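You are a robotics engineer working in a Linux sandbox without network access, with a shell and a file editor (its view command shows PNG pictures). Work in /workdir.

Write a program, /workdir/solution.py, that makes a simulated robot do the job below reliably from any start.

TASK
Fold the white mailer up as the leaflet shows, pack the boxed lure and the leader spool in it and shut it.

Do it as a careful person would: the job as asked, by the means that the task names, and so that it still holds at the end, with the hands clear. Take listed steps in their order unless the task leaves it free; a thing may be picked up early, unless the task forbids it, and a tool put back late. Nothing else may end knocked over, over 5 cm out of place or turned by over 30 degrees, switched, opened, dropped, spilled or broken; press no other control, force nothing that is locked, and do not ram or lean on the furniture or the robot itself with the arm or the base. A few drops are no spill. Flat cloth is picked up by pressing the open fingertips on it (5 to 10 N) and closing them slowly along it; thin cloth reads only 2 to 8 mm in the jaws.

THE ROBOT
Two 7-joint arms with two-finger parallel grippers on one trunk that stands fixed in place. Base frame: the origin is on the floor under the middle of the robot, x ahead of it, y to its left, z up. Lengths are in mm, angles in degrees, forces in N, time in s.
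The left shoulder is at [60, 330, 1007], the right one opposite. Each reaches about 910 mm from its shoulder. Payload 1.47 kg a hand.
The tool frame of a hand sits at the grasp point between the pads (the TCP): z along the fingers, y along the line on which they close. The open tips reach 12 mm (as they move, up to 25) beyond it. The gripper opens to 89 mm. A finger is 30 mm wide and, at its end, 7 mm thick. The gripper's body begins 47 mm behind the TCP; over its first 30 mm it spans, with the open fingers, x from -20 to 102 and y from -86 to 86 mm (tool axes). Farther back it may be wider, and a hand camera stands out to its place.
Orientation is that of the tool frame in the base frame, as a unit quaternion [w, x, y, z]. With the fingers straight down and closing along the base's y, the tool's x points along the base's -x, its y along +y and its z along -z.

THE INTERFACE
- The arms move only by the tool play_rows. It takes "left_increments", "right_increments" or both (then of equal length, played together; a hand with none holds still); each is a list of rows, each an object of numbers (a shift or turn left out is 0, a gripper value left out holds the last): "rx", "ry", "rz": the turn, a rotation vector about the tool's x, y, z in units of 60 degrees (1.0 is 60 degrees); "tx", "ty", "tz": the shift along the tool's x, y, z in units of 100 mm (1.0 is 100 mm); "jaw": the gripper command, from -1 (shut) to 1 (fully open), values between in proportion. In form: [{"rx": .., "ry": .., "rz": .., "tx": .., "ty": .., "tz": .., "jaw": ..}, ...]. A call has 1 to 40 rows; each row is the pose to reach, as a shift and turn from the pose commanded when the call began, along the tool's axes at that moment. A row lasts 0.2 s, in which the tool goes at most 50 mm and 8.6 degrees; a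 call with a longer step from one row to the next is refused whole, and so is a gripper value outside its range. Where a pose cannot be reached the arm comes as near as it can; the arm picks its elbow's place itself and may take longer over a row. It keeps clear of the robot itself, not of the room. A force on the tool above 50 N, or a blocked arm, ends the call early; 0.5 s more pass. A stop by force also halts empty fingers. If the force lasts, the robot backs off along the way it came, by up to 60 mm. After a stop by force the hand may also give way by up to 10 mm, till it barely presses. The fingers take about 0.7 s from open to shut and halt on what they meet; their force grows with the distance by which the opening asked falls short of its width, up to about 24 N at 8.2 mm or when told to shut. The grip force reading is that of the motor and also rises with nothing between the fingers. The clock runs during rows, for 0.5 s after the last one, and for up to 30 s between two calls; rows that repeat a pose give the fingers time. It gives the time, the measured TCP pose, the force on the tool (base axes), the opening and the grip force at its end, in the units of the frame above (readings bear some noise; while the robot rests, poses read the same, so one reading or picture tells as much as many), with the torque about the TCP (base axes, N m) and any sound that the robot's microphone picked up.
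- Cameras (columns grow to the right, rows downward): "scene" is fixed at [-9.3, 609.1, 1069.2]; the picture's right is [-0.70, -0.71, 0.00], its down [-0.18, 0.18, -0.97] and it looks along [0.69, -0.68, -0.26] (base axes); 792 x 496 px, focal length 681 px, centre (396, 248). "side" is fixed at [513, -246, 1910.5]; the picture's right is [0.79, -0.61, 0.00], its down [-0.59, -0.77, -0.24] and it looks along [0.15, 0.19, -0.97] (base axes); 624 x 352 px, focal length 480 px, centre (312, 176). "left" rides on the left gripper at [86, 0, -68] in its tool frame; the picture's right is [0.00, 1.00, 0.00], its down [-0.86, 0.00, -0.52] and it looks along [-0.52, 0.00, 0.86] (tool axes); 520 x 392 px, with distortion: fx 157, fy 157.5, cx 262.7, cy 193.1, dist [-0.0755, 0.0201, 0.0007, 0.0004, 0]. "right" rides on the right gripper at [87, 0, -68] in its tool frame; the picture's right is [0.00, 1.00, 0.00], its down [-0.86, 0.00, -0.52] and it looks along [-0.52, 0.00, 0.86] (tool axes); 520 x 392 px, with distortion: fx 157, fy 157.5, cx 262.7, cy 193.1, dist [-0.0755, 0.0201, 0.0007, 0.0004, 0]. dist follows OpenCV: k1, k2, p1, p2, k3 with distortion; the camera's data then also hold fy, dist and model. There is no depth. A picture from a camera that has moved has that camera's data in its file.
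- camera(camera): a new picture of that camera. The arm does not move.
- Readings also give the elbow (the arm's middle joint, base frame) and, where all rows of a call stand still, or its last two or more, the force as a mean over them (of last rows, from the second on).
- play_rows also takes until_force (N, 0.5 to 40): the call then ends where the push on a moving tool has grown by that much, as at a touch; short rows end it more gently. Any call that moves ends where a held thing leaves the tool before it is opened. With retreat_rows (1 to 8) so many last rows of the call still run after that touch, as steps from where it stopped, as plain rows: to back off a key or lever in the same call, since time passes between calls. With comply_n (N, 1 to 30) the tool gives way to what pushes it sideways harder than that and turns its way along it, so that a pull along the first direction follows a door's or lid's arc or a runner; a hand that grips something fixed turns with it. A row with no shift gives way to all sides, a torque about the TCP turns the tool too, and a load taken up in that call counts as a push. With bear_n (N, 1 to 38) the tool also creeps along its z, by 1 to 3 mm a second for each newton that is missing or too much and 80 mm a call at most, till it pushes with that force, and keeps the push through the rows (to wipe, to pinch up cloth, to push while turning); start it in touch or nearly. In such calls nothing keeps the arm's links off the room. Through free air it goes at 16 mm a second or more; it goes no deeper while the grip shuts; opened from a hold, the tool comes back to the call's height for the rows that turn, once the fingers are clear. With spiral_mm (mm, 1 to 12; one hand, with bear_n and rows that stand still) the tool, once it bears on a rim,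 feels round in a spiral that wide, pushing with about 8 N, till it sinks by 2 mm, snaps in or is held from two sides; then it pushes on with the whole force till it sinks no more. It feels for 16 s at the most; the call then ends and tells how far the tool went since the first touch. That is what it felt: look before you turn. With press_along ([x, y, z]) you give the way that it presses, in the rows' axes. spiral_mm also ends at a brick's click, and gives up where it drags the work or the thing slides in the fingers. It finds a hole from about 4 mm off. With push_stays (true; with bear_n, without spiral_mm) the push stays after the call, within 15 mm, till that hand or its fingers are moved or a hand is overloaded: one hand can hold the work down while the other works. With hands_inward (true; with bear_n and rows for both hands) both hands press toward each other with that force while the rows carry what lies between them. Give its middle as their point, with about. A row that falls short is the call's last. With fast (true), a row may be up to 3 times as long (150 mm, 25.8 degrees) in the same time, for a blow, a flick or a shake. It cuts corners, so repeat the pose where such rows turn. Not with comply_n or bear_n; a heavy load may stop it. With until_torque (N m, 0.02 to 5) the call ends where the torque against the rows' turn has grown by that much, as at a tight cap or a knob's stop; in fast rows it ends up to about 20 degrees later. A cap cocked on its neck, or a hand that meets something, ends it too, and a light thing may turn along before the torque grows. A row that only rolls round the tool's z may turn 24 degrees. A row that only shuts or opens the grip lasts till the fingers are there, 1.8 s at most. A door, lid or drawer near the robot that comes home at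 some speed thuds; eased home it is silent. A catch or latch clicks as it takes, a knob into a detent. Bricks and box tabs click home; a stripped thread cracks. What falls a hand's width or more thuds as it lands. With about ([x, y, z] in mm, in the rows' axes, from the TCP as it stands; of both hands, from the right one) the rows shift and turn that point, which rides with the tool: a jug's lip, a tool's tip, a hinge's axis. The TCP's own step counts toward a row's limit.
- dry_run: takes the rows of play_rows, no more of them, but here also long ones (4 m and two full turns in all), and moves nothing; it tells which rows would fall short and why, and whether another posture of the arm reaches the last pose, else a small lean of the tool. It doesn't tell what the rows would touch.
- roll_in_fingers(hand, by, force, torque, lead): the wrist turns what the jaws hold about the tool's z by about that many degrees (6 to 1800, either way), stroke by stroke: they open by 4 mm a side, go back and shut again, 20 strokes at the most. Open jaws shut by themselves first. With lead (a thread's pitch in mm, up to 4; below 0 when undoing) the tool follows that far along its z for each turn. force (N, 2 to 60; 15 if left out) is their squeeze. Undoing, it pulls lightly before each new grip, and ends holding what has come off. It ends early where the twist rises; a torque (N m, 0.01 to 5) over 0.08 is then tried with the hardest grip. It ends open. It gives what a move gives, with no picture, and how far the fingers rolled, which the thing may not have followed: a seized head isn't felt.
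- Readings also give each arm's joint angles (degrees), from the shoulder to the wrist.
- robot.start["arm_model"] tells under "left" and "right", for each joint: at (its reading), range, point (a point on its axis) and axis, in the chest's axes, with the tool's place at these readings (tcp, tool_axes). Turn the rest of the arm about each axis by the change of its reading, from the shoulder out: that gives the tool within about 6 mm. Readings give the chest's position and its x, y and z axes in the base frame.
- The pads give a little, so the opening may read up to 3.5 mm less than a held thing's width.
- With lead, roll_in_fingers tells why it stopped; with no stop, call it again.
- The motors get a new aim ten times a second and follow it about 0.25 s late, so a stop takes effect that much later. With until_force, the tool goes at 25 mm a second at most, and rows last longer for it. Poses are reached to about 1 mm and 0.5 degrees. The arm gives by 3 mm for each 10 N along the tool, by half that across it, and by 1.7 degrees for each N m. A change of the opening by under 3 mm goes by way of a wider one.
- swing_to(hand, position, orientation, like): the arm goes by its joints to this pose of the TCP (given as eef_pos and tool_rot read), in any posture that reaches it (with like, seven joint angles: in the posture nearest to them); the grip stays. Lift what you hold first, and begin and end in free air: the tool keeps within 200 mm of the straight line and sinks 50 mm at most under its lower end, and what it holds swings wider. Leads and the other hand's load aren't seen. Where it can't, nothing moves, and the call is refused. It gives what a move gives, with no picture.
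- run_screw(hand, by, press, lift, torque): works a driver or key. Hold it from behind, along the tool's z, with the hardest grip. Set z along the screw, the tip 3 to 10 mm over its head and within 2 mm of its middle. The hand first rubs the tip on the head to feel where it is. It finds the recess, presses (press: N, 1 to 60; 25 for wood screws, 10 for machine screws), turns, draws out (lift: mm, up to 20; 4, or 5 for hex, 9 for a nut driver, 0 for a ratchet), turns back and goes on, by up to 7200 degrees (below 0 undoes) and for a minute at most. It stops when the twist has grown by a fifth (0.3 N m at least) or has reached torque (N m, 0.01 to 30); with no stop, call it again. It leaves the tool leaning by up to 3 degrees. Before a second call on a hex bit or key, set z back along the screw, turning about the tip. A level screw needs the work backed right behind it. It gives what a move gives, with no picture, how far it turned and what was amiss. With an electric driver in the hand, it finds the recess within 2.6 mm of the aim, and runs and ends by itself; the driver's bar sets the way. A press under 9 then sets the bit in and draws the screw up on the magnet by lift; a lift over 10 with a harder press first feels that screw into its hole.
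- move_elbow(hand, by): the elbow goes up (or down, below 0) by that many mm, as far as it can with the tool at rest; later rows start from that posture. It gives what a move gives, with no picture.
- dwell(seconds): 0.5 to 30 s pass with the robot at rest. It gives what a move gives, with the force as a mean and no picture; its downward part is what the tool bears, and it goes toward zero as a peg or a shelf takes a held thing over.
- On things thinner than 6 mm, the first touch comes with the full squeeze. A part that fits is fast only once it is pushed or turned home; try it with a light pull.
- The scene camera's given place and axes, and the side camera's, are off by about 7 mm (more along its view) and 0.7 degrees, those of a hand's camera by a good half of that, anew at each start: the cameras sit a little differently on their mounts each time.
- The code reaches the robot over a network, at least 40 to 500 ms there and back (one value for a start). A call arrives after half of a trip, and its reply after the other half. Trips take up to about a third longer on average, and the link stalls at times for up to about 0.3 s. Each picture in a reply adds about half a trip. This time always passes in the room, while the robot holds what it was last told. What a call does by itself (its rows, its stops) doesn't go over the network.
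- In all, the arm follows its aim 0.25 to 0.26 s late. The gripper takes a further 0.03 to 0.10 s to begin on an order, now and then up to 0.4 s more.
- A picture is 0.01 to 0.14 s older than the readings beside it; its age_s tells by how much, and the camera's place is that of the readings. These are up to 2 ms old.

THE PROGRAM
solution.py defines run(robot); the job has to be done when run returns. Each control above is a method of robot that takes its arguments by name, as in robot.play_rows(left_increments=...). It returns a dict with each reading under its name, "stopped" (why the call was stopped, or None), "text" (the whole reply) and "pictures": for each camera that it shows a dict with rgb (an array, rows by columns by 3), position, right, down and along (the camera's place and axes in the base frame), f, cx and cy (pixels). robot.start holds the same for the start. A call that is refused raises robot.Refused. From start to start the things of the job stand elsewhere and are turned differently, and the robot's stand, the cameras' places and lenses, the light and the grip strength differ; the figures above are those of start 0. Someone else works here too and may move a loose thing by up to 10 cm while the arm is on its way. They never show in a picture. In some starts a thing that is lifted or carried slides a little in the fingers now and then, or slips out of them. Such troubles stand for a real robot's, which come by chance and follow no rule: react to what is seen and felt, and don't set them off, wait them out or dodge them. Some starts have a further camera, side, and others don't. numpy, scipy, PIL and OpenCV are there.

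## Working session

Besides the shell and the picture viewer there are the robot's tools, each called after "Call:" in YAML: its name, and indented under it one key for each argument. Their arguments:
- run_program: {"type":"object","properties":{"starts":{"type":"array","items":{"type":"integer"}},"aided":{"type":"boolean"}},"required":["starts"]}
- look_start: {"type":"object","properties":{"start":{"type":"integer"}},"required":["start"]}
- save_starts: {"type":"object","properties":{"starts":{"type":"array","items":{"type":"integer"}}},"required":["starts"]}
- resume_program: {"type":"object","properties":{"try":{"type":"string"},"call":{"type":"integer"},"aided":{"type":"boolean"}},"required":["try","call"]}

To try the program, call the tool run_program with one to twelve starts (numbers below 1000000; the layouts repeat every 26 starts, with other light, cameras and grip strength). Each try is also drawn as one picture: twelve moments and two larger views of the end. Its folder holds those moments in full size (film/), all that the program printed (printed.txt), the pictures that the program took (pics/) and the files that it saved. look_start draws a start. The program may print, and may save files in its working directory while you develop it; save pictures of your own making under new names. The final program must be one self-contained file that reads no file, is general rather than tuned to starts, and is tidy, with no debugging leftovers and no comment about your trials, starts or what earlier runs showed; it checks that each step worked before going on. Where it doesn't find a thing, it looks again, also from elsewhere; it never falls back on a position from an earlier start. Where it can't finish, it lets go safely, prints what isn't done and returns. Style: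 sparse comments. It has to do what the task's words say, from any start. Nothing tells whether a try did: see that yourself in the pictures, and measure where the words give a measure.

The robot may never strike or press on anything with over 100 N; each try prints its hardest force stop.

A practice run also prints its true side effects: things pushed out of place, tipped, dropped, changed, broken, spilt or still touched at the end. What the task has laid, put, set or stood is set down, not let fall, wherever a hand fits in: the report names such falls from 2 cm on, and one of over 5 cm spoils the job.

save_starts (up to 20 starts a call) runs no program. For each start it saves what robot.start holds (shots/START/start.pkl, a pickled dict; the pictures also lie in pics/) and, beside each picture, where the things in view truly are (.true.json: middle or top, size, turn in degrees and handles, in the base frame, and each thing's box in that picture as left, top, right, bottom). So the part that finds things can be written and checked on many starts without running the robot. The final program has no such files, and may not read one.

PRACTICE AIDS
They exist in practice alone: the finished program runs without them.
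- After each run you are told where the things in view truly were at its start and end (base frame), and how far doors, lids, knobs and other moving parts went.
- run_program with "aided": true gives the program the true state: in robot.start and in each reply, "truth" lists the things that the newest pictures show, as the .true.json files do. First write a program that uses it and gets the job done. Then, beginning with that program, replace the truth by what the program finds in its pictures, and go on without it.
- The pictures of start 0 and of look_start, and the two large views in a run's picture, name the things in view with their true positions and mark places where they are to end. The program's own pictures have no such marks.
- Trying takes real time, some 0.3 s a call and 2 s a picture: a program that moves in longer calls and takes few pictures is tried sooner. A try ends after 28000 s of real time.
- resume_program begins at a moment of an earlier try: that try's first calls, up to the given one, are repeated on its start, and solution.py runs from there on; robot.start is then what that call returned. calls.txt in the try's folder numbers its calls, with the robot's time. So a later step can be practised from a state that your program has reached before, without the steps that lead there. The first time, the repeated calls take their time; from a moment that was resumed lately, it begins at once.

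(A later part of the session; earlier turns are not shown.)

Call:
run_program:
  starts: [75,65,43,45,26,27]
  aided: true

```text
start 75: the program ran to its end; ended at 251 s after 85 calls; force stops 0; side effects: mailer front is still touched; picture: runs/051_start75/film.png
truly, at the start (base frame, mm): white mailer middle [572.0, 48.0, 741.0], turned -94.0 degrees; boxed lure middle [781.0, 262.0, 749.0], turned 99.0 degrees; white mailer inside top [576.0, 47.0, 743.0], turned -94.0 degrees; leader spool middle [652.0, -338.0, 748.0], turned 86.0 degrees; white mailer right front ear middle [475.0, -61.0, 741.0], turned to -0.0 degrees (shut 90.0, open 0.0); white mailer right wall top middle [559.0, -110.0, 741.0], turned to 0.0 degrees (shut 90.0, open 0.0); white mailer right inner wall middle [557.0, -143.0, 741.0], turned to 0.0 degrees (shut 90.0, open 0.0); white mailer right outer wall middle [562.0, -76.0, 741.0], turned to -0.0 degrees (shut 90.0, open 0.0); white mailer front wall middle [483.0, 55.0, 741.0], turned to 0.0 degrees (shut 90.0, open 0.0); white mailer right back ear middle [651.0, -75.0, 741.0], turned to 0.0 degrees (shut 90.0, open 0.0); white mailer left front ear middle [493.0, 170.0, 741.0], turned to -0.0 degrees (shut 90.0, open 0.0)
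truly, at the end (base frame, mm): white mailer middle [587.0, 13.0, 742.0], turned -90.0 degrees; boxed lure middle [781.0, 262.0, 749.0], turned 99.0 degrees; white mailer inside top [591.0, 13.0, 744.0], turned -90.0 degrees; leader spool middle [652.0, -338.0, 748.0], turned 86.0 degrees; white mailer left front ear middle [526.0, 129.0, 770.0], turned to -1.7 degrees (shut 90.0, open 0.0); white mailer front wall middle [527.0, 13.0, 772.0], turned to 89.7 degrees (shut 90.0, open 0.0); white mailer right lid wing middle [656.0, -90.0, 862.0], turned to 0.0 degrees (shut 90.0, open 0.0); white mailer left outer wall middle [586.0, 137.0, 742.0], turned to 0.8 degrees (shut 90.0, open 0.0); white mailer right inner wall middle [587.0, -91.0, 808.0], turned to 63.7 degrees (shut 90.0, open 0.0); white mailer left wall top middle [586.0, 171.0, 742.0], turned to 1.3 degrees (shut 90.0, open 0.0); white mailer tuck flap middle [663.0, 15.0, 944.0], turned to 0.0 degrees (shut 90.0, open 0.0); white mailer right wall top middle [587.0, -119.0, 793.0], turned to 44.8 degrees (shut 90.0, open 0.0); white mailer lid middle [656.0, 14.0, 860.0], turned to -0.1 degrees (shut 90.0, open 0.0); white mailer back wall middle [648.0, 13.0, 773.0], turned to 85.1 degrees (shut 90.0, open 0.0); white mailer left inner wall middle [586.0, 204.0, 743.0], turned to 0.9 degrees (shut 90.0, open 0.0); white mailer right front ear middle [554.0, -78.0, 772.0], turned to 86.5 degrees (shut 90.0, open 0.0)
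truly, parts that move: white mailer right front ear turns from 90 (shut) to 0 (open) degrees: -0 at the start, -15.6 to 146.7 on the way, 86.5 at the end; white mailer right wall top turns from 90 (shut) to 0 (open) degrees: 0 at the start, -0.7 to 80.7 on the way, 44.8 at the end; white mailer right inner wall turns from 90 (shut) to 0 (open) degrees: 0 at the start, 0 to 107.5 on the way, 63.7 at the end; white mailer right outer wall turns from 90 (shut) to 0 (open) degrees: -0 at the start, -0 to 90.6 on the way, 52.9 at the end; white mailer front wall turns from 90 (shut) to 0 (open) degrees: 0 at the start, 0 to 142.3 on the way, 89.7 at the end; white mailer right back ear turns from 90 (shut) to 0 (open) degrees: 0 at the start, -75.7 to 142.8 on the way, 88.3 at the end; white mailer left front ear turns from 90 (shut) to 0 (open) degrees: -0 at the start, -15.6 to -0 on the way, -1.7 at the end; white mailer left inner wall turns from 90 (shut) to 0 (open) degrees: 0 at the start, 0 to 0.9 on the way, 0.9 at the end

start 65: the program ran to its end; ended at 291 s after 105 calls; force stops 0; side effects: mailer front is still touched; picture: runs/051_start65/film.png
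truly, at the start (base frame, mm): white mailer middle [567.0, 23.0, 741.0], turned -93.0 degrees; boxed lure middle [791.0, 298.0, 749.0], turned -120.0 degrees; white mailer inside top [571.0, 23.0, 743.0], turned -93.0 degrees; leader spool middle [745.0, -188.0, 748.0], turned -41.0 degrees
truly, at the end (base frame, mm): white mailer middle [590.0, 14.0, 742.0], turned -90.0 degrees; boxed lure middle [791.0, 298.0, 749.0], turned -120.0 degrees; white mailer inside top [594.0, 14.0, 743.0], turned -90.0 degrees; leader spool middle [745.0, -188.0, 748.0], turned -41.0 degrees; white mailer front wall middle [531.0, 13.0, 772.0], turned to 90.1 degrees (shut 90.0, open 0.0); white mailer right wall top middle [591.0, -76.0, 803.0], turned to 80.1 degrees (shut 90.0, open 0.0); white mailer right inner wall middle [591.0, -72.0, 774.0], turned to 99.2 degrees (shut 90.0, open 0.0); white mailer right outer wall middle [591.0, -80.0, 772.0], turned to 89.6 degrees (shut 90.0, open 0.0); white mailer left lid wing middle [637.0, 116.0, 861.0], turned to 27.2 degrees (shut 90.0, open 0.0); white mailer back wall middle [648.0, 14.0, 772.0], turned to 90.8 degrees (shut 90.0, open 0.0); white mailer lid middle [648.0, 14.0, 860.0], turned to -0.8 degrees (shut 90.0, open 0.0); white mailer right lid wing middle [649.0, -90.0, 861.0], turned to 0.0 degrees (shut 90.0, open 0.0); white mailer left back ear middle [663.0, 125.0, 771.0], turned to -36.9 degrees (shut 90.0, open 0.0); white mailer left front ear middle [529.0, 130.0, 771.0], turned to -2.4 degrees (shut 90.0, open 0.0); white mailer left inner wall middle [588.0, 205.0, 742.0], turned to -0.0 degrees (shut 90.0, open 0.0); white mailer left wall top middle [589.0, 172.0, 742.0], turned to 0.0 degrees (shut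 90.0, open 0.0)
truly, parts that move: white mailer left front ear turns from 90 (shut) to 0 (open) degrees: -0 at the start, -15.8 to 0.1 on the way, -2.4 at the end; white mailer left inner wall turns from 90 (shut) to 0 (open) degrees: 0 at the start, 0 to 0 on the way, -0 at the end; white mailer left wall top turns from 90 (shut) to 0 (open) degrees: 0 at the start, 0 to 0.1 on the way, 0 at the end; white mailer left outer wall turns from 90 (shut) to 0 (open) degrees: -0 at the start, -0 to 0.5 on the way, 0.5 at the end; white mailer front wall turns from 90 (shut) to 0 (open) degrees: 0 at the start, 0 to 142.4 on the way, 90.1 at the end; white mailer left back ear turns from 90 (shut) to 0 (open) degrees: 0 at the start, -140 to 0 on the way, -36.9 at the end; white mailer back wall turns from 90 (shut) to 0 (open) degrees: -0 at the start, -0 to 161.8 on the way, 90.8 at the end; white mailer left lid wing turns from 90 (shut) to 0 (open) degrees: 0 at the start, 0 to 56.9 on the way, 27.2 at the end

start 43: the program ran to its end; ended at 66 s after 25 calls; force stops 0; side effects: mailer is still touched; picture: runs/051_start43/film.png
truly, at the start (base frame, mm): white mailer middle [583.0, -17.0, 741.0], turned -93.0 degrees; boxed lure middle [781.0, 210.0, 749.0], turned -99.0 degrees; white mailer inside top [587.0, -17.0, 743.0], turned -93.0 degrees; leader spool middle [683.0, -345.0, 748.0], turned 49.0 degrees; white mailer left front ear middle [502.0, 104.0, 741.0], turned to -0.0 degrees (shut 90.0, open 0.0); white mailer left inner wall middle [594.0, 174.0, 741.0], turned to 0.0 degrees (shut 90.0, open 0.0); white mailer left wall top middle [593.0, 140.0, 741.0], turned to 0.0 degrees (shut 90.0, open 0.0); white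 mailer left outer wall middle [591.0, 107.0, 741.0], turned to -0.0 degrees (shut 90.0, open 0.0); white mailer front wall middle [494.0, -12.0, 741.0], turned to 0.0 degrees (shut 90.0, open 0.0); white mailer left back ear middle [678.0, 94.0, 741.0], turned to 0.0 degrees (shut 90.0, open 0.0)
truly, at the end (base frame, mm): white mailer middle [519.0, 16.0, 741.0], turned -94.0 degrees; boxed lure middle [781.0, 210.0, 749.0], turned -99.0 degrees; white mailer inside top [523.0, 16.0, 743.0], turned -94.0 degrees; leader spool middle [683.0, -345.0, 748.0], turned 49.0 degrees; white mailer back wall middle [608.0, 11.0, 742.0], turned to 0.1 degrees (shut 90.0, open 0.0); white mailer right outer wall middle [511.0, -107.0, 742.0], turned to 0.8 degrees (shut 90.0, open 0.0); white mailer front wall middle [451.0, 21.0, 771.0], turned to 74.1 degrees (shut 90.0, open 0.0); white mailer right back ear middle [599.0, -105.0, 742.0], turned to 0.1 degrees (shut 90.0, open 0.0); white mailer right front ear middle [444.0, -95.0, 769.0], turned to -1.3 degrees (shut 90.0, open 0.0); white mailer right wall top middle [509.0, -141.0, 742.0], turned to 0.1 degrees (shut 90.0, open 0.0); white mailer right inner wall middle [507.0, -174.0, 743.0], turned to -0.0 degrees (shut 90.0, open 0.0); white mailer lid middle [696.0, 5.0, 742.0], turned to -0.2 degrees (shut 90.0, open 0.0); white mailer left outer wall middle [526.0, 140.0, 742.0], turned to 0.5 degrees (shut 90.0, open 0.0); white mailer left lid wing middle [703.0, 110.0, 742.0], turned to 0.0 degrees (shut 90.0, open 0.0); white mailer right lid wing middle [690.0, -99.0, 742.0], turned to 0.2 degrees (shut 90.0, open 0.0); white mailer left back ear middle [614.0, 127.0, 742.0], turned to 0.4 degrees (shut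 90.0, open 0.0)
truly, parts that move: white mailer left front ear turns from 90 (shut) to 0 (open) degrees: -0 at the start, -15 to -0 on the way, -1.3 at the end; white mailer left inner wall turns from 90 (shut) to 0 (open) degrees: 0 at the start, -0.1 to 0 on the way, -0.1 at the end; white mailer left wall top turns from 90 (shut) to 0 (open) degrees: 0 at the start, 0 to 0.2 on the way, 0.1 at the end; white mailer left outer wall turns from 90 (shut) to 0 (open) degrees: -0 at the start, -0 to 0.5 on the way, 0.5 at the end; white mailer front wall turns from 90 (shut) to 0 (open) degrees: 0 at the start, 0 to 142.1 on the way, 74.1 at the end; white mailer left back ear turns from 90 (shut) to 0 (open) degrees: 0 at the start, 0 to 0.4 on the way, 0.4 at the end; white mailer back wall turns from 90 (shut) to 0 (open) degrees: -0 at the start, -0 to 2.7 on the way, 0.1 at the end; white mailer left lid wing turns from 90 (shut) to 0 (open) degrees: 0 at the start, 0 to 0 on the way, 0 at the end

start 45: the program ran to its end; ended at 317 s after 119 calls; force stops 0; side effects: mailer front is still touched; picture: runs/051_start45/film.png
truly, at the start (base frame, mm): white mailer middle [569.0, 102.0, 741.0], turned -112.0 degrees; boxed lure middle [834.0, 271.0, 749.0], turned -78.0 degrees; white mailer inside top [573.0, 100.0, 743.0], turned -112.0 degrees; leader spool middle [747.0, -217.0, 748.0], turned 36.0 degrees; white mailer left front ear middle [531.0, 242.0, 741.0], turned to -0.0 degrees (shut 90.0, open 0.0); white mailer front wall middle [487.0, 135.0, 741.0], turned to 0.0 degrees (shut 90.0, open 0.0); white mailer right front ear middle [444.0, 27.0, 741.0], turned to -0.0 degrees (shut 90.0, open 0.0); white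 mailer left outer wall middle [616.0, 216.0, 741.0], turned to -0.0 degrees (shut 90.0, open 0.0); white mailer left wall top middle [629.0, 248.0, 741.0], turned to 0.0 degrees (shut 90.0, open 0.0); white mailer left inner wall middle [641.0, 279.0, 741.0], turned to 0.0 degrees (shut 90.0, open 0.0); white mailer right outer wall middle [523.0, -13.0, 741.0], turned to -0.0 degrees (shut 90.0, open 0.0)
truly, at the end (base frame, mm): white mailer middle [590.0, 9.0, 741.0], turned -90.0 degrees; boxed lure middle [834.0, 271.0, 749.0], turned -78.0 degrees; white mailer inside top [594.0, 9.0, 743.0], turned -90.0 degrees; leader spool middle [747.0, -217.0, 748.0], turned 36.0 degrees; white mailer front wall middle [531.0, 9.0, 772.0], turned to 89.3 degrees (shut 90.0, open 0.0); white mailer right wall top middle [590.0, -82.0, 803.0], turned to 80.1 degrees (shut 90.0, open 0.0); white mailer right inner wall middle [590.0, -78.0, 774.0], turned to 99.1 degrees (shut 90.0, open 0.0); white mailer right outer wall middle [590.0, -85.0, 772.0], turned to 89.6 degrees (shut 90.0, open 0.0); white mailer right back ear middle [624.0, -82.0, 772.0], turned to 89.5 degrees (shut 90.0, open 0.0); white mailer back wall middle [651.0, 8.0, 772.0], turned to 86.2 degrees (shut 90.0, open 0.0); white mailer left inner wall middle [592.0, 195.0, 762.0], turned to 1.7 degrees (shut 90.0, open 0.0); white mailer left front ear middle [557.0, 104.0, 771.0], turned to 77.4 degrees (shut 90.0, open 0.0); white mailer lid middle [657.0, 8.0, 860.0], turned to 0.7 degrees (shut 90.0, open 0.0); white mailer left lid wing middle [657.0, 113.0, 861.0], turned to 1.2 degrees (shut 90.0, open 0.0); white mailer right lid wing middle [656.0, -97.0, 861.0], turned to 0.0 degrees (shut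 90.0, open 0.0); white mailer left wall top middle [592.0, 166.0, 746.0], turned to 24.6 degrees (shut 90.0, open 0.0)
truly, parts that move: white mailer left front ear turns from 90 (shut) to 0 (open) degrees: -0 at the start, -16.9 to 147.4 on the way, 77.4 at the end; white mailer front wall turns from 90 (shut) to 0 (open) degrees: 0 at the start, 0 to 142.7 on the way, 89.3 at the end; white mailer right front ear turns from 90 (shut) to 0 (open) degrees: -0 at the start, -16.9 to 152.6 on the way, 89.5 at the end; white mailer left outer wall turns from 90 (shut) to 0 (open) degrees: -0 at the start, -0 to 5.6 on the way, 2.9 at the end; white mailer left wall top turns from 90 (shut) to 0 (open) degrees: 0 at the start, 0 to 28 on the way, 24.6 at the end; white mailer left inner wall turns from 90 (shut) to 0 (open) degrees: 0 at the start, 0 to 15.4 on the way, 1.7 at the end; white mailer right outer wall turns from 90 (shut) to 0 (open) degrees: -0 at the start, -0 to 90.4 on the way, 89.6 at the end; white mailer left back ear turns from 90 (shut) to 0 (open) degrees: 0 at the start, -75 to 144.6 on the way, 75.7 at the end

start 26: the program ran to its end; ended at 258 s after 104 calls; force stops 0; side effects: mailer front is still touched; mailer right inner is still touched; picture: runs/051_start26/film.png
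truly, at the start (base frame, mm): white mailer middle [568.0, 0.0, 741.0], turned -65.0 degrees; boxed lure middle [649.0, 284.0, 749.0], turned 15.0 degrees; white mailer inside top [572.0, 2.0, 743.0], turned -65.0 degrees; leader spool middle [753.0, -236.0, 748.0], turned 122.0 degrees; white mailer left inner wall middle [488.0, 174.0, 741.0], turned to 0.0 degrees (shut 90.0, open 0.0); white mailer left wall top middle [502.0, 143.0, 741.0], turned to 0.0 degrees (shut 90.0, open 0.0); white mailer left front ear middle [439.0, 69.0, 741.0], turned to -0.0 degrees (shut 90.0, open 0.0); white mailer left outer wall middle [516.0, 113.0, 741.0], turned to -0.0 degrees (shut 90.0, open 0.0); white mailer left back ear middle [599.0, 142.0, 741.0], turned to 0.0 degrees (shut 90.0, open 0.0); white mailer front wall middle [487.0, -37.0, 741.0], turned to 0.0 degrees (shut 90.0, open 0.0); white mailer back wall middle [649.0, 38.0, 741.0], turned to -0.0 degrees (shut 90.0, open 0.0); white mailer left lid wing middle [686.0, 170.0, 741.0], turned to 0.0 degrees (shut 90.0, open 0.0); white mailer lid middle [729.0, 74.0, 741.0], turned to -0.0 degrees (shut 90.0, open 0.0); white mailer right front ear middle [536.0, -142.0, 741.0], turned to -0.0 degrees (shut 90.0, open 0.0); white mailer right outer wall middle [620.0, -113.0, 741.0], turned to -0.0 degrees (shut 90.0, open 0.0)
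truly, at the end (base frame, mm): white mailer middle [590.0, 19.0, 742.0], turned -89.0 degrees; boxed lure middle [649.0, 284.0, 749.0], turned 15.0 degrees; white mailer inside top [594.0, 19.0, 743.0], turned -89.0 degrees; leader spool middle [753.0, -236.0, 748.0], turned 122.0 degrees; white mailer right inner wall middle [592.0, -87.0, 796.0], turned to 7.0 degrees (shut 90.0, open 0.0); white mailer right front ear middle [558.0, -74.0, 771.0], turned to 85.1 degrees (shut 90.0, open 0.0); white mailer right outer wall middle [592.0, -97.0, 762.0], turned to 40.9 degrees (shut 90.0, open 0.0); white mailer right back ear middle [625.0, -73.0, 771.0], turned to 84.0 degrees (shut 90.0, open 0.0); white mailer right wall top middle [592.0, -117.0, 783.0], turned to 109.8 degrees (shut 90.0, open 0.0); white mailer front wall middle [531.0, 18.0, 772.0], turned to 89.3 degrees (shut 90.0, open 0.0); white mailer left front ear middle [529.0, 134.0, 771.0], turned to -0.5 degrees (shut 90.0, open 0.0); white mailer right lid wing middle [653.0, -85.0, 861.0], turned to 0.0 degrees (shut 90.0, open 0.0); white mailer left outer wall middle [589.0, 143.0, 742.0], turned to 0.1 degrees (shut 90.0, open 0.0); white mailer back wall middle [650.0, 20.0, 772.0], turned to 88.4 degrees (shut 90.0, open 0.0); white mailer left wall top middle [588.0, 177.0, 742.0], turned to 0.1 degrees (shut 90.0, open 0.0); white mailer lid middle [652.0, 20.0, 860.0], turned to 0.7 degrees (shut 90.0, open 0.0)
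truly, parts that move: white mailer left inner wall turns from 90 (shut) to 0 (open) degrees: 0 at the start, 0 to 0 on the way, -0 at the end; white mailer left wall top turns from 90 (shut) to 0 (open) degrees: 0 at the start, 0 to 0.1 on the way, 0.1 at the end; white mailer left front ear turns from 90 (shut) to 0 (open) degrees: -0 at the start, -13.6 to -0 on the way, -0.5 at the end; white mailer left outer wall turns from 90 (shut) to 0 (open) degrees: -0 at the start, -0 to 0.2 on the way, 0.1 at the end; white mailer left back ear turns from 90 (shut) to 0 (open) degrees: 0 at the start, -75.9 to 0 on the way, -39.9 at the end; white mailer front wall turns from 90 (shut) to 0 (open) degrees: 0 at the start, 0 to 141.5 on the way, 89.3 at the end; white mailer back wall turns from 90 (shut) to 0 (open) degrees: -0 at the start, -0 to 161.7 on the way, 88.4 at the end; white mailer left lid wing turns from 90 (shut) to 0 (open) degrees: 0 at the start, 0 to 8.2 on the way, 1 at the end

start 27: the program ran to its end; ended at 197 s after 77 calls; force stops 0; side effects: mailer front is still touched; picture: runs/051_start27/film.png
truly, at the start (base frame, mm): white mailer middle [579.0, -60.0, 741.0], turned -63.0 degrees; boxed lure middle [621.0, 325.0, 749.0], turned -151.0 degrees; white mailer inside top [583.0, -58.0, 743.0], turned -63.0 degrees; leader spool middle [573.0, -347.0, 748.0], turned -125.0 degrees; white mailer left inner wall middle [492.0, 111.0, 741.0], turned to 0.0 degrees (shut 90.0, open 0.0); white mailer left wall top middle [508.0, 81.0, 741.0], turned to 0.0 degrees (shut 90.0, open 0.0); white mailer left outer wall middle [523.0, 51.0, 741.0], turned to -0.0 degrees (shut 90.0, open 0.0); white mailer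 right front ear middle [554.0, -203.0, 741.0], turned to -0.0 degrees (shut 90.0, open 0.0); white mailer left front ear middle [448.0, 4.0, 741.0], turned to -0.0 degrees (shut 90.0, open 0.0); white mailer right inner wall middle [667.0, -230.0, 741.0], turned to 0.0 degrees (shut 90.0, open 0.0); white mailer right wall top middle [651.0, -200.0, 741.0], turned to 0.0 degrees (shut 90.0, open 0.0); white mailer left back ear middle [605.0, 84.0, 741.0], turned to 0.0 degrees (shut 90.0, open 0.0); white mailer right outer wall middle [636.0, -170.0, 741.0], turned to -0.0 degrees (shut 90.0, open 0.0); white mailer front wall middle [500.0, -100.0, 741.0], turned to 0.0 degrees (shut 90.0, open 0.0); white mailer left lid wing middle [691.0, 115.0, 741.0], turned to 0.0 degrees (shut 90.0, open 0.0); white mailer back wall middle [659.0, -19.0, 741.0], turned to -0.0 degrees (shut 90.0, open 0.0)
truly, at the end (base frame, mm): white mailer middle [588.0, 12.0, 741.0], turned -91.0 degrees; boxed lure middle [621.0, 325.0, 749.0], turned -151.0 degrees; white mailer inside top [592.0, 12.0, 743.0], turned -91.0 degrees; leader spool middle [573.0, -347.0, 748.0], turned -125.0 degrees; white mailer front wall middle [529.0, 13.0, 772.0], turned to 89.5 degrees (shut 90.0, open 0.0); white mailer left front ear middle [530.0, 129.0, 771.0], turned to -0.6 degrees (shut 90.0, open 0.0); white mailer left outer wall middle [590.0, 136.0, 742.0], turned to 0.3 degrees (shut 90.0, open 0.0); white mailer left wall top middle [590.0, 170.0, 742.0], turned to 0.2 degrees (shut 90.0, open 0.0); white mailer back wall middle [650.0, 12.0, 772.0], turned to 86.1 degrees (shut 90.0, open 0.0); white mailer right inner wall middle [586.0, -176.0, 755.0], turned to -1.1 degrees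 (shut 90.0, open 0.0); white mailer left lid wing middle [655.0, 116.0, 861.0], turned to 1.3 degrees (shut 90.0, open 0.0); white mailer left back ear middle [667.0, 122.0, 769.0], turned to -39.0 degrees (shut 90.0, open 0.0); white mailer lid middle [655.0, 12.0, 860.0], turned to 0.9 degrees (shut 90.0, open 0.0); white mailer right lid wing middle [653.0, -93.0, 861.0], turned to 0.0 degrees (shut 90.0, open 0.0); white mailer left inner wall middle [591.0, 204.0, 742.0], turned to 0.0 degrees (shut 90.0, open 0.0); white mailer right front ear middle [553.0, -84.0, 771.0], turned to 75.2 degrees (shut 90.0, open 0.0)
truly, parts that move: white mailer left inner wall turns from 90 (shut) to 0 (open) degrees: 0 at the start, 0 to 0 on the way, 0 at the end; white mailer left wall top turns from 90 (shut) to 0 (open) degrees: 0 at the start, 0 to 0.3 on the way, 0.2 at the end; white mailer left outer wall turns from 90 (shut) to 0 (open) degrees: -0 at the start, -0 to 0.3 on the way, 0.3 at the end; white mailer right front ear turns from 90 (shut) to 0 (open) degrees: -0 at the start, -13.7 to 143.3 on the way, 75.2 at the end; white mailer left front ear turns from 90 (shut) to 0 (open) degrees: -0 at the start, -13.7 to -0 on the way, -0.6 at the end; white mailer right inner wall turns from 90 (shut) to 0 (open) degrees: 0 at the start, -1.1 to 14.9 on the way, -1.1 at the end; white mailer right wall top turns from 90 (shut) to 0 (open) degrees: 0 at the start, -0.8 to 23.3 on the way, 19.9 at the end; white mailer left back ear turns from 90 (shut) to 0 (open) degrees: 0 at the start, -74.9 to 0 on the way, -39 at the end
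```

```bash
cd /workdir; f(){ sed -E 's/(lf|rf)e=[-0-9]+ ?//g' | cut -c1-150; }; for s in 75 26; do echo == $s; grep -B1 -A22 -m1 'side push' runs/051_start$s/log.txt | f; done; echo == 27;  grep -B1 -A22 -m1 'side push' runs/051_start27/log.txt | f; echo == 45; grep -B1 -A45 -m1 'side push' runs/051_start45/log.txt | f; echo == 65;  grep -B1 -A45 -m1 'side push' runs/051_start65/log.txt | f; echo == 43; cat runs/051_start43/log.txt | f
```

```text
== 75
   err [0.5 3.  0.1]
[65] side push: rF[-0.3 -8.1  4. ] w47
[66] side twist: rF[ 0.4 -5.4  1.2] w47 rt=10 ri=10 ro=3 M[588, 15, 742, 0, 0]
[67] side walk: rF[ 0.8 -3.   0.9] w46 rt=22 ri=15 ro=11
[68] side lift: rF[ 0.2 -1.2  0.3] w46 lF[0.3 1.6 9.2] w3 rt=52 ri=12 ro=36 B=84 M[589, 13, 741, 0, 0]
[69] side rel: rt=24 ri=1
   err [-1.5  0.   0.2]
[72] side 90: rF[ 1.5 -1.6  2.8] w0 lF[1.1 1.9 8.3] w3 rt=66 ro=76 rbe=86 B=82
[73] roll 45: rF[-0.1 -0.6  0.5] w0 lF[0.8 1.5 8.3] w3 rt=61 ri=4 ro=79
[74] roll 75: rF[ 0.4 -0.5  0.8] w0 lF[1.  1.2 8.3] w3 rt=72 ri=7 ro=86 rbe=89
[75] roll 75: rF[-0.   0.1  1. ] w54 lF[0.8 0.7 8.2] w3 rt=79 ro=79
[76] roll 110: rF[-4.5 -5.7 16. ] w49 lF[1.3 0.8 7.5] w3 ri=17 ro=90 rbe=98
[77] roll 155: rF[  0.1 -14.8  13.8] w50 lF[0.1 8.8 8.6] w3 rt=75 ri=94 rbe=92 M[592, 20, 741, 1, 0]
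[78] clamp: rF[ 2.7 -4.   7.9] w44 lF[0.1 8.2 8.5] w3 tip[ -8.8 -98.4  12.9] rt=73 ri=108 rbe=90 M[590, 19, 741, 1, 0]
[79] clamp: rF[-1.9 -6.5 13.3] w44 lF[0.9 6.9 7.1] w3 tip[ -7.6 -98.1   9.1] rt=78 ri=102 B=84
[80] clamp: rF[-6.6 -9.2 22.6] w43 lF[1.5 6.7 6.4] w3 tip[ -8.9 -97.8   8.8]
  [81] STOP stopped in row 12 (right hand): the held thing left the tool; the commanded pose is now the measured one
[82] free: rF[-0.2 -0.   0.3] w30 lF[ 0.5 -2.2  6.3] w3 rt=47 ri=68 ro=54 rbe=83 lo=2 M[587, 11, 746, 0, 3]
[83] seat: rF[-4.4  0.3 12.5] w0 lF[ 1.8 -2.3  2.8] w3 tip[ -6.7 -86.7  64.4] ri=70 rbe=88 lo=1 M[587, 13, 741, 0, 0]
[84] side rel: rt=45 ri=64
   err [-0.5 -0.3  0.2]
FAILED side
== 26
   err [-0.3  0.7  0.7]
[76] side push: rF[ 0.2 -7.1  2.1] w47
[77] side twist: rF[ 0.9 -4.6  0.7] w46 ro=5 ri=7 rt=8 M[587, 16, 741, 0, 0]
[78] side walk: rF[ 1.4 -3.3  1.3] w46 ro=12 ri=15 rt=18
[79] side lift: rF[-0.1 -1.4  0.3] w46 lF[-0.2  2.2  8.5] w3 ro=32 ri=13 rt=56
[80] side rel: B=84 ri=1 rt=26
   err [0.1 0.4 0.4]
[83] side 90: rF[ 1.1 -2.   4.1] w0 lF[0.1 2.1 7.7] w3 B=82 ro=73 rt=70 rbe=86
[84] roll 45: rF[-0.5 -0.5  0.7] w0 lF[-0.1  2.3  7.6] w3 ri=5 rt=67
[85] roll 75: rF[-0.3 -0.3  1. ] w0 lF[-0.3  2.2  7.4] w3 ro=78 ri=7 rt=81
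[86] roll 75: rF[-0.4 -0.4  2. ] w55 lF[-0.3  2.2  7.2] w3 ro=46 rt=86 rbe=78
[87] roll 110: rF[-3.7 -6.8 10.3] w52 lF[0.2 2.5 7. ] w3 ro=62 rt=101 rbe=110
[88] roll 155: rF[1.7 1.9 8.4] w44 lF[0.1 0.8 6.9] w3 B=83 ri=11 rt=98 rbe=102 M[586, 14, 741, 0, 0]
[89] clamp: rF[-4.5  0.7 20. ] w42 lF[0.5 0.5 6. ] w3 tip[ -3.9 -83.1  21.2] ro=53 rbe=89
  [90] STOP stopped in row 8 (right hand): the held thing left the tool; the commanded pose is now the measured one
  [91] STOP stopped in row 9 (right hand): the held thing left the tool; the commanded pose is now the measured one
[92] clamp: rF[-7.9 -2.2 32.6] w41 lF[-0.6  4.4  8.6] w3 tip[ -3.4 -83.4  20.5] B=88 ro=50 ri=10 rt=104 rbe=85
  [93] STOP stopped in row 3 (right hand): the held thing left the tool; the commanded pose is now the measured one
  [94] STOP stopped in row 3 (right hand): the held thing left the tool; the commanded pose is now the measured one
  [95] STOP stopped in row 6 (right hand): the held thing left the tool; the commanded pose is now the measured one
  [96] STOP stopped in row 3 (right hand): the held thing left the tool; the commanded pose is now the measured one
  [97] STOP stopped in row 3 (right hand): the held thing left the tool; the commanded pose is now the measured one
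  [98] STOP stopped in row 10 (right hand): the held thing left the tool; the commanded pose is now the measured one
  [99] STOP stopped in row 3 (right hand): the held thing left the tool; the commanded pose is now the measured one
== 27
   err [ 1.6  0.9 -0.1]
[70] side push: rF[ 0.8 -8.3  3. ] w47 M[588, 14, 741, -1, 0]
[71] side twist: rF[ 0.6 -6.5  1.2] w46 ri=8 rt=9 ro=3 M[589, 16, 741, 0, 0]
[72] side walk: rF[ 0.5 -3.5  1.5] w46 ri=15 rt=23 ro=9
[73] side lift: rF[-0.   0.3  0.1] w46 lF[0.5 1.9 7.4] w3 ri=-1 rt=20 ro=1 M[589, 13, 742, -1, 0]
[74] side rel:
FAILED right outer=0.8
== 45
   err [ 0.4 -1.1  0.2]
[74] side push: rF[-0.6 -6.7  3.4] w47
[75] side twist: rF[ 0.4 -5.7  0.9] w46 ro=3 rt=9 ri=9 M[588, 12, 741, 0, 0]
[76] side walk: rF[ 1.1 -3.6  1.1] w47 ro=9 rt=23 ri=15
[77] side lift: rF[ 0.4 -1.3  0. ] w46 lF[-0.6  3.   9. ] w3 ro=31 rt=58 ri=12
[78] side rel: B=85 rt=27 ri=1
   err [ 0.8  0.1 -0.3]
[81] side 90: rF[ 1.3 -1.   2.4] w0 lF[0.  2.  8.3] w3 ro=77 B=81 rt=65 rbe=87
[82] roll 45: rF[-0.3 -0.9  0.4] w0 lF[0.3 2.1 8.5] w3 ro=79 rt=60 ri=4
[83] roll 75: rF[ 0.2 -0.5  0.8] w0 lF[0.3 1.9 8.9] w3 ro=86 rt=73 rbe=89 ri=6
[84] roll 75: rF[-0.6  0.3  1.1] w54 lF[-0.2  2.4  8.6] w3 ro=77 rt=82 rbe=87 ri=8
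  [85] STOP stopped in row 8 (right hand): the held thing left the tool; the commanded pose is now the measured one
[86] roll 110: rF[ 0.3 -0.3  2.3] w48 lF[0.7 1.1 7.8] w3 ro=88 B=83 rt=85 rbe=91 ri=24
[87] roll 155: rF[1.2 0.  2.5] w30 lF[0.9 0.9 7.8] w3 B=86 rt=98 ri=56
[88] clamp: rF[-2.5 -0.3  5. ] w11 lF[1.2 0.5 7.7] w3 tip[ -7.8 -89.8   9.5] rt=70 ri=109
[89] clamp: rF[-7.2 -3.8 17.7] w10 lF[1.5 0.3 6.6] w3 tip[ -7.8 -90.2   9.2] rt=72
  [90] heard: click, click
[90] clamp: rF[-7.4 -4.5 21.9] w10 lF[2.1 0.5 6.8] w3 tip[ -7.  -90.3   6.3] ro=90 rt=80 ri=100
[91] free: rF[1.3 0.5 0.5] w30 lF[0.9 1.5 8. ] w3
[92] side rel:
[93] all rel:
   err [ 1.7  2.  -0.6]
[102] pinch F: rF[-1.  -0.1  9.8] w3 M[590, 10, 741, -1, 0]
   err [-1.  -1.7 -0.1]
[105] left back ear: lF[-0.3  0.3  0.1] w0 lbe=145
[106] ear rel: lbe=76
[108] left front ear: lF[0.4 0.8 0. ] w0 
[109] ear rel: 
   err [ 0.9 -1.7  0.4]
[112] side push: lF[-0.1  8.4  3.8] w48 M[590, 8, 741, 0, 0]
[113] side twist: lF[0.5 6.4 0.9] w47 lt=11 li=10 M[591, 5, 741, -1, 0]
[114] side walk: lF[1.2 3.5 1.8] w47 lo=6 lt=28 li=15
[115] side lift: lF[0.  0.2 0.1] w46 rF[ 0.2 -2.1  7.6] w3 lo=3 lt=25 li=2 M[592, 7, 741, -1, 0]
[116] side rel:
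FAILED left outer=2.9
== 65
   err [-1.1 -0.   0.6]
[71] side push: rF[-0.3 -7.3  4.1] w47
[72] side twist: rF[-0.1 -6.   1. ] w47 ro=3 ri=10 rt=10 M[591, 14, 741, 0, 0]
[73] side walk: rF[ 0.7 -1.8 -0.2] w46 ro=15 ri=11 rt=20
[74] side lift: rF[ 0.4 -1.3  1.4] w46 lF[-0.1  1.9  8.2] w3 B=84 ro=39 rt=46 rbe=78
[75] side rel: ri=1 rt=21 M[591, 12, 742, 0, 0]
   err [-1.  -0.5  0.8]
[78] side 90: rF[-0.3 -1.1 -0.5] w0 lF[0.  2.4 7.3] w3 B=82 ro=85 rt=24 rbe=88 M[591, 14, 741, 0, 0]
[79] roll 45: rF[-0.  -1.1  0.8] w0 lF[-0.1  1.1  7.2] w3 ro=90 ri=6 rt=36
[80] roll 75: rF[-0.1 -1.2  1.8] w0 lF[0.5 1.5 6.5] w3 ri=12 rt=61 rbe=90
[81] roll 75: rF[0.3 0.6 2. ] w55 lF[-0.2  1.7  6.5] w3 ro=87 ri=9 rt=68
[82] roll 110: rF[-0.1 -0.6  2.4] w48 lF[-0.1  1.7  6.2] w3 B=84 ro=90 ri=21 rt=87 rbe=92
[83] roll 155: rF[-0.6  1.4  1.4] w31 lF[0.2 1.4 6.2] w3 B=86 ri=58 rt=98 rbe=89
[84] clamp: rF[-0.5  1.6  4.7] w11 lF[ 0.5 -0.8  5.2] w3 tip[ -7.9 -89.2  10.4] ri=109 rt=69 M[591, 11, 741, 0, 0]
[85] clamp: rF[-6.7 -2.4 16.2] w9 lF[ 1.2 -1.7  4.3] w3 tip[ -7.5 -90.6   9.5] ri=102 rt=78
  [86] heard: click, click
[86] clamp: rF[-6.2 -1.9 18.9] w9 lF[ 1.2 -1.5  4.6] w3 tip[ -6.4 -90.4   5.7] ri=100 rt=80
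[87] free: rF[ 0.6  0.5 -0.1] w30 lF[-0.1 -0.9  6.5] w3
[88] side rel:
[89] all rel: M[589, 12, 741, 0, 0]
   err [1.4 0.2 0. ]
[98] pinch F: rF[-3.1 -2.3 11.7] w3 M[591, 13, 741, 0, 0]
   err [-0.4 -2.1  0. ]
[101] left back ear: lF[20.9 31.2  7.7] w0 F=91 lbe=-140 B=91 lw=57 L=14 M[560, 22, 742, 22, 1]
[102] ear rel: lbe=-37 lw=27 L=-1 M[590, 14, 742, 0, 0]
FAILED left back ear=-36.9
== 43
variant 0
[5] slid: lF[2.3 0.  5. ] w0 rF[ 0.6 -2.3  7.4] w0 M[513, 14, 741, -1, 0]
   err [-1.2  2.5 -0.2]
[7] squared:
   err [ 2.1 -0.5 -0.2]
[17] hold: rF[-5.4 -2.5 20.6] w52
[19] F up: lF[-2.4 -0.1 -3.1] w0 F=41 B=3 M[516, 16, 744, -2, 3]
[20] F flip: lF[-5.9  1.4  9.1] w0 F=142 B=0 M[519, 16, 741, -4, 0]
[21] F rel: F=74 
   err [ 0.1 -0.4 -0.1]
FAILED left hand out of reach, approached as far as the arm can: row 10 (row 10: the arm is stretched; short by 12.0 mm and 0.0 degrees)
```

```bash
cd /workdir; for s in 75 26 45 65; do echo == $s; grep -A6 -m1 'side 90' runs/051_start$s/log.txt | cut -c1-170; done; echo; grep -E 'roll (110|155)' runs/048_start39/log.txt; grep -B6 -A3 'left back ear:' runs/051_start65/log.txt; grep -A3 -E '^(99|100|101) ' runs/051_start65/elbow.txt | head -5; tail -3 runs/051_start43/elbow.txt
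```

```text
== 75
[72] side 90: rF[ 1.5 -1.6  2.8] w0 lF[1.1 1.9 8.3] w3 rfe=88 rt=66 ro=76 rbe=86 B=82
[73] roll 45: rF[-0.1 -0.6  0.5] w0 lF[0.8 1.5 8.3] w3 rt=61 ri=4 ro=79
[74] roll 75: rF[ 0.4 -0.5  0.8] w0 lF[1.  1.2 8.3] w3 rt=72 ri=7 ro=86 rbe=89
[75] roll 75: rF[-0.   0.1  1. ] w54 lF[0.8 0.7 8.2] w3 rt=79 ro=79
[76] roll 110: rF[-4.5 -5.7 16. ] w49 lF[1.3 0.8 7.5] w3 rfe=92 ri=17 ro=90 rbe=98
[77] roll 155: rF[  0.1 -14.8  13.8] w50 lF[0.1 8.8 8.6] w3 rt=75 ri=94 rbe=92 M[592, 20, 741, 1, 0]
[78] clamp: rF[ 2.7 -4.   7.9] w44 lF[0.1 8.2 8.5] w3 tip[ -8.8 -98.4  12.9] rfe=90 rt=73 ri=108 rbe=90 M[590, 19, 741, 1, 0]
== 26
[83] side 90: rF[ 1.1 -2.   4.1] w0 lF[0.1 2.1 7.7] w3 B=82 rfe=88 ro=73 rt=70 rbe=86
[84] roll 45: rF[-0.5 -0.5  0.7] w0 lF[-0.1  2.3  7.6] w3 ri=5 rt=67
[85] roll 75: rF[-0.3 -0.3  1. ] w0 lF[-0.3  2.2  7.4] w3 ro=78 ri=7 rt=81
[86] roll 75: rF[-0.4 -0.4  2. ] w55 lF[-0.3  2.2  7.2] w3 rfe=86 ro=46 rt=86 rbe=78
[87] roll 110: rF[-3.7 -6.8 10.3] w52 lF[0.2 2.5 7. ] w3 rfe=107 ro=62 rt=101 rbe=110
[88] roll 155: rF[1.7 1.9 8.4] w44 lF[0.1 0.8 6.9] w3 B=83 rfe=87 ri=11 rt=98 rbe=102 M[586, 14, 741, 0, 0]
[89] clamp: rF[-4.5  0.7 20. ] w42 lF[0.5 0.5 6. ] w3 tip[ -3.9 -83.1  21.2] ro=53 rbe=89
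== 45
[81] side 90: rF[ 1.3 -1.   2.4] w0 lF[0.  2.  8.3] w3 rfe=88 ro=77 B=81 rt=65 rbe=87
[82] roll 45: rF[-0.3 -0.9  0.4] w0 lF[0.3 2.1 8.5] w3 ro=79 rt=60 ri=4
[83] roll 75: rF[ 0.2 -0.5  0.8] w0 lF[0.3 1.9 8.9] w3 ro=86 rt=73 rbe=89 ri=6
[84] roll 75: rF[-0.6  0.3  1.1] w54 lF[-0.2  2.4  8.6] w3 ro=77 rt=82 rbe=87 ri=8
  [85] STOP stopped in row 8 (right hand): the held thing left the tool; the commanded pose is now the measured one
[86] roll 110: rF[ 0.3 -0.3  2.3] w48 lF[0.7 1.1 7.8] w3 ro=88 B=83 rt=85 rbe=91 ri=24
[87] roll 155: rF[1.2 0.  2.5] w30 lF[0.9 0.9 7.8] w3 B=86 rt=98 ri=56
== 65
[78] side 90: rF[-0.3 -1.1 -0.5] w0 lF[0.  2.4 7.3] w3 B=82 rfe=89 ro=85 rt=24 rbe=88 M[591, 14, 741, 0, 0]
[79] roll 45: rF[-0.  -1.1  0.8] w0 lF[-0.1  1.1  7.2] w3 ro=90 ri=6 rt=36
[80] roll 75: rF[-0.1 -1.2  1.8] w0 lF[0.5 1.5 6.5] w3 ri=12 rt=61 rbe=90
[81] roll 75: rF[0.3 0.6 2. ] w55 lF[-0.2  1.7  6.5] w3 ro=87 ri=9 rt=68
[82] roll 110: rF[-0.1 -0.6  2.4] w48 lF[-0.1  1.7  6.2] w3 B=84 ro=90 ri=21 rt=87 rbe=92
[83] roll 155: rF[-0.6  1.4  1.4] w31 lF[0.2 1.4 6.2] w3 B=86 ri=58 rt=98 rbe=89
[84] clamp: rF[-0.5  1.6  4.7] w11 lF[ 0.5 -0.8  5.2] w3 tip[ -7.9 -89.2  10.4] ri=109 rt=69 M[591, 11, 741, 0, 0]

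[82] roll 155: rF[-0.  -0.4  8.6] w39 lF[ 0.2 -1.3  0. ] w3 B=85 ro=87 ri=11 rt=93 M[587, 21, 743, 0, 1]
[87] free: rF[ 0.6  0.5 -0.1] w30 lF[-0.1 -0.9  6.5] w3
[88] side rel:
[89] all rel: M[589, 12, 741, 0, 0]
   err [1.4 0.2 0. ]
[98] pinch F: rF[-3.1 -2.3 11.7] w3 M[591, 13, 741, 0, 0]
   err [-0.4 -2.1  0. ]
[101] left back ear: lF[20.9 31.2  7.7] w0 F=91 lbe=-140 B=91 lw=57 L=14 M[560, 22, 742, 22, 1]
[102] ear rel: lbe=-37 lw=27 L=-1 M[590, 14, 742, 0, 0]
FAILED left back ear=-36.9
100 e[ 333  339 1113] t[702 183 776] j[-2 58  3 66 42 70 69] | e[ 224 -274 1248] t[531 -36 797] j[ 14  25  12 118  42  30  79]
101 e[ 259  301 1228] t[626 123 784] j[  2  32  21 113  90   5  20] | e[ 223 -280 1248] t[523 -46 796] j[ 13  25  11 118  40  34  78]
102 e[ 203  330 1269] t[632 193 910] j[ -1  18   5 109  47  47  62] | e[ 225 -276 1248] t[531 -36 795] j[ 14  26  12 118  42  31  79]
23 e[  41  343 1303] t[450 255 972] j[  16  -14   -5  130   -1   63 -138] | e[ 250 -233 1214] t[535 -27 764] j[  25   35    6  102   -2   45 -145]
24 e[  40  332 1305] t[450 255 974] j[  9 -14   1 130   0  63 118] | e[ 250 -233 1214] t[535 -27 764] j[  25   35    6  102   -2   45 -145]
25 e[ 332  238 1085] t[709 102 911] j[ 17  64   3  25   0  94 123] | e[ 250 -233 1214] t[535 -27 764] j[  25   35    6  102   -2   45 -145]
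```

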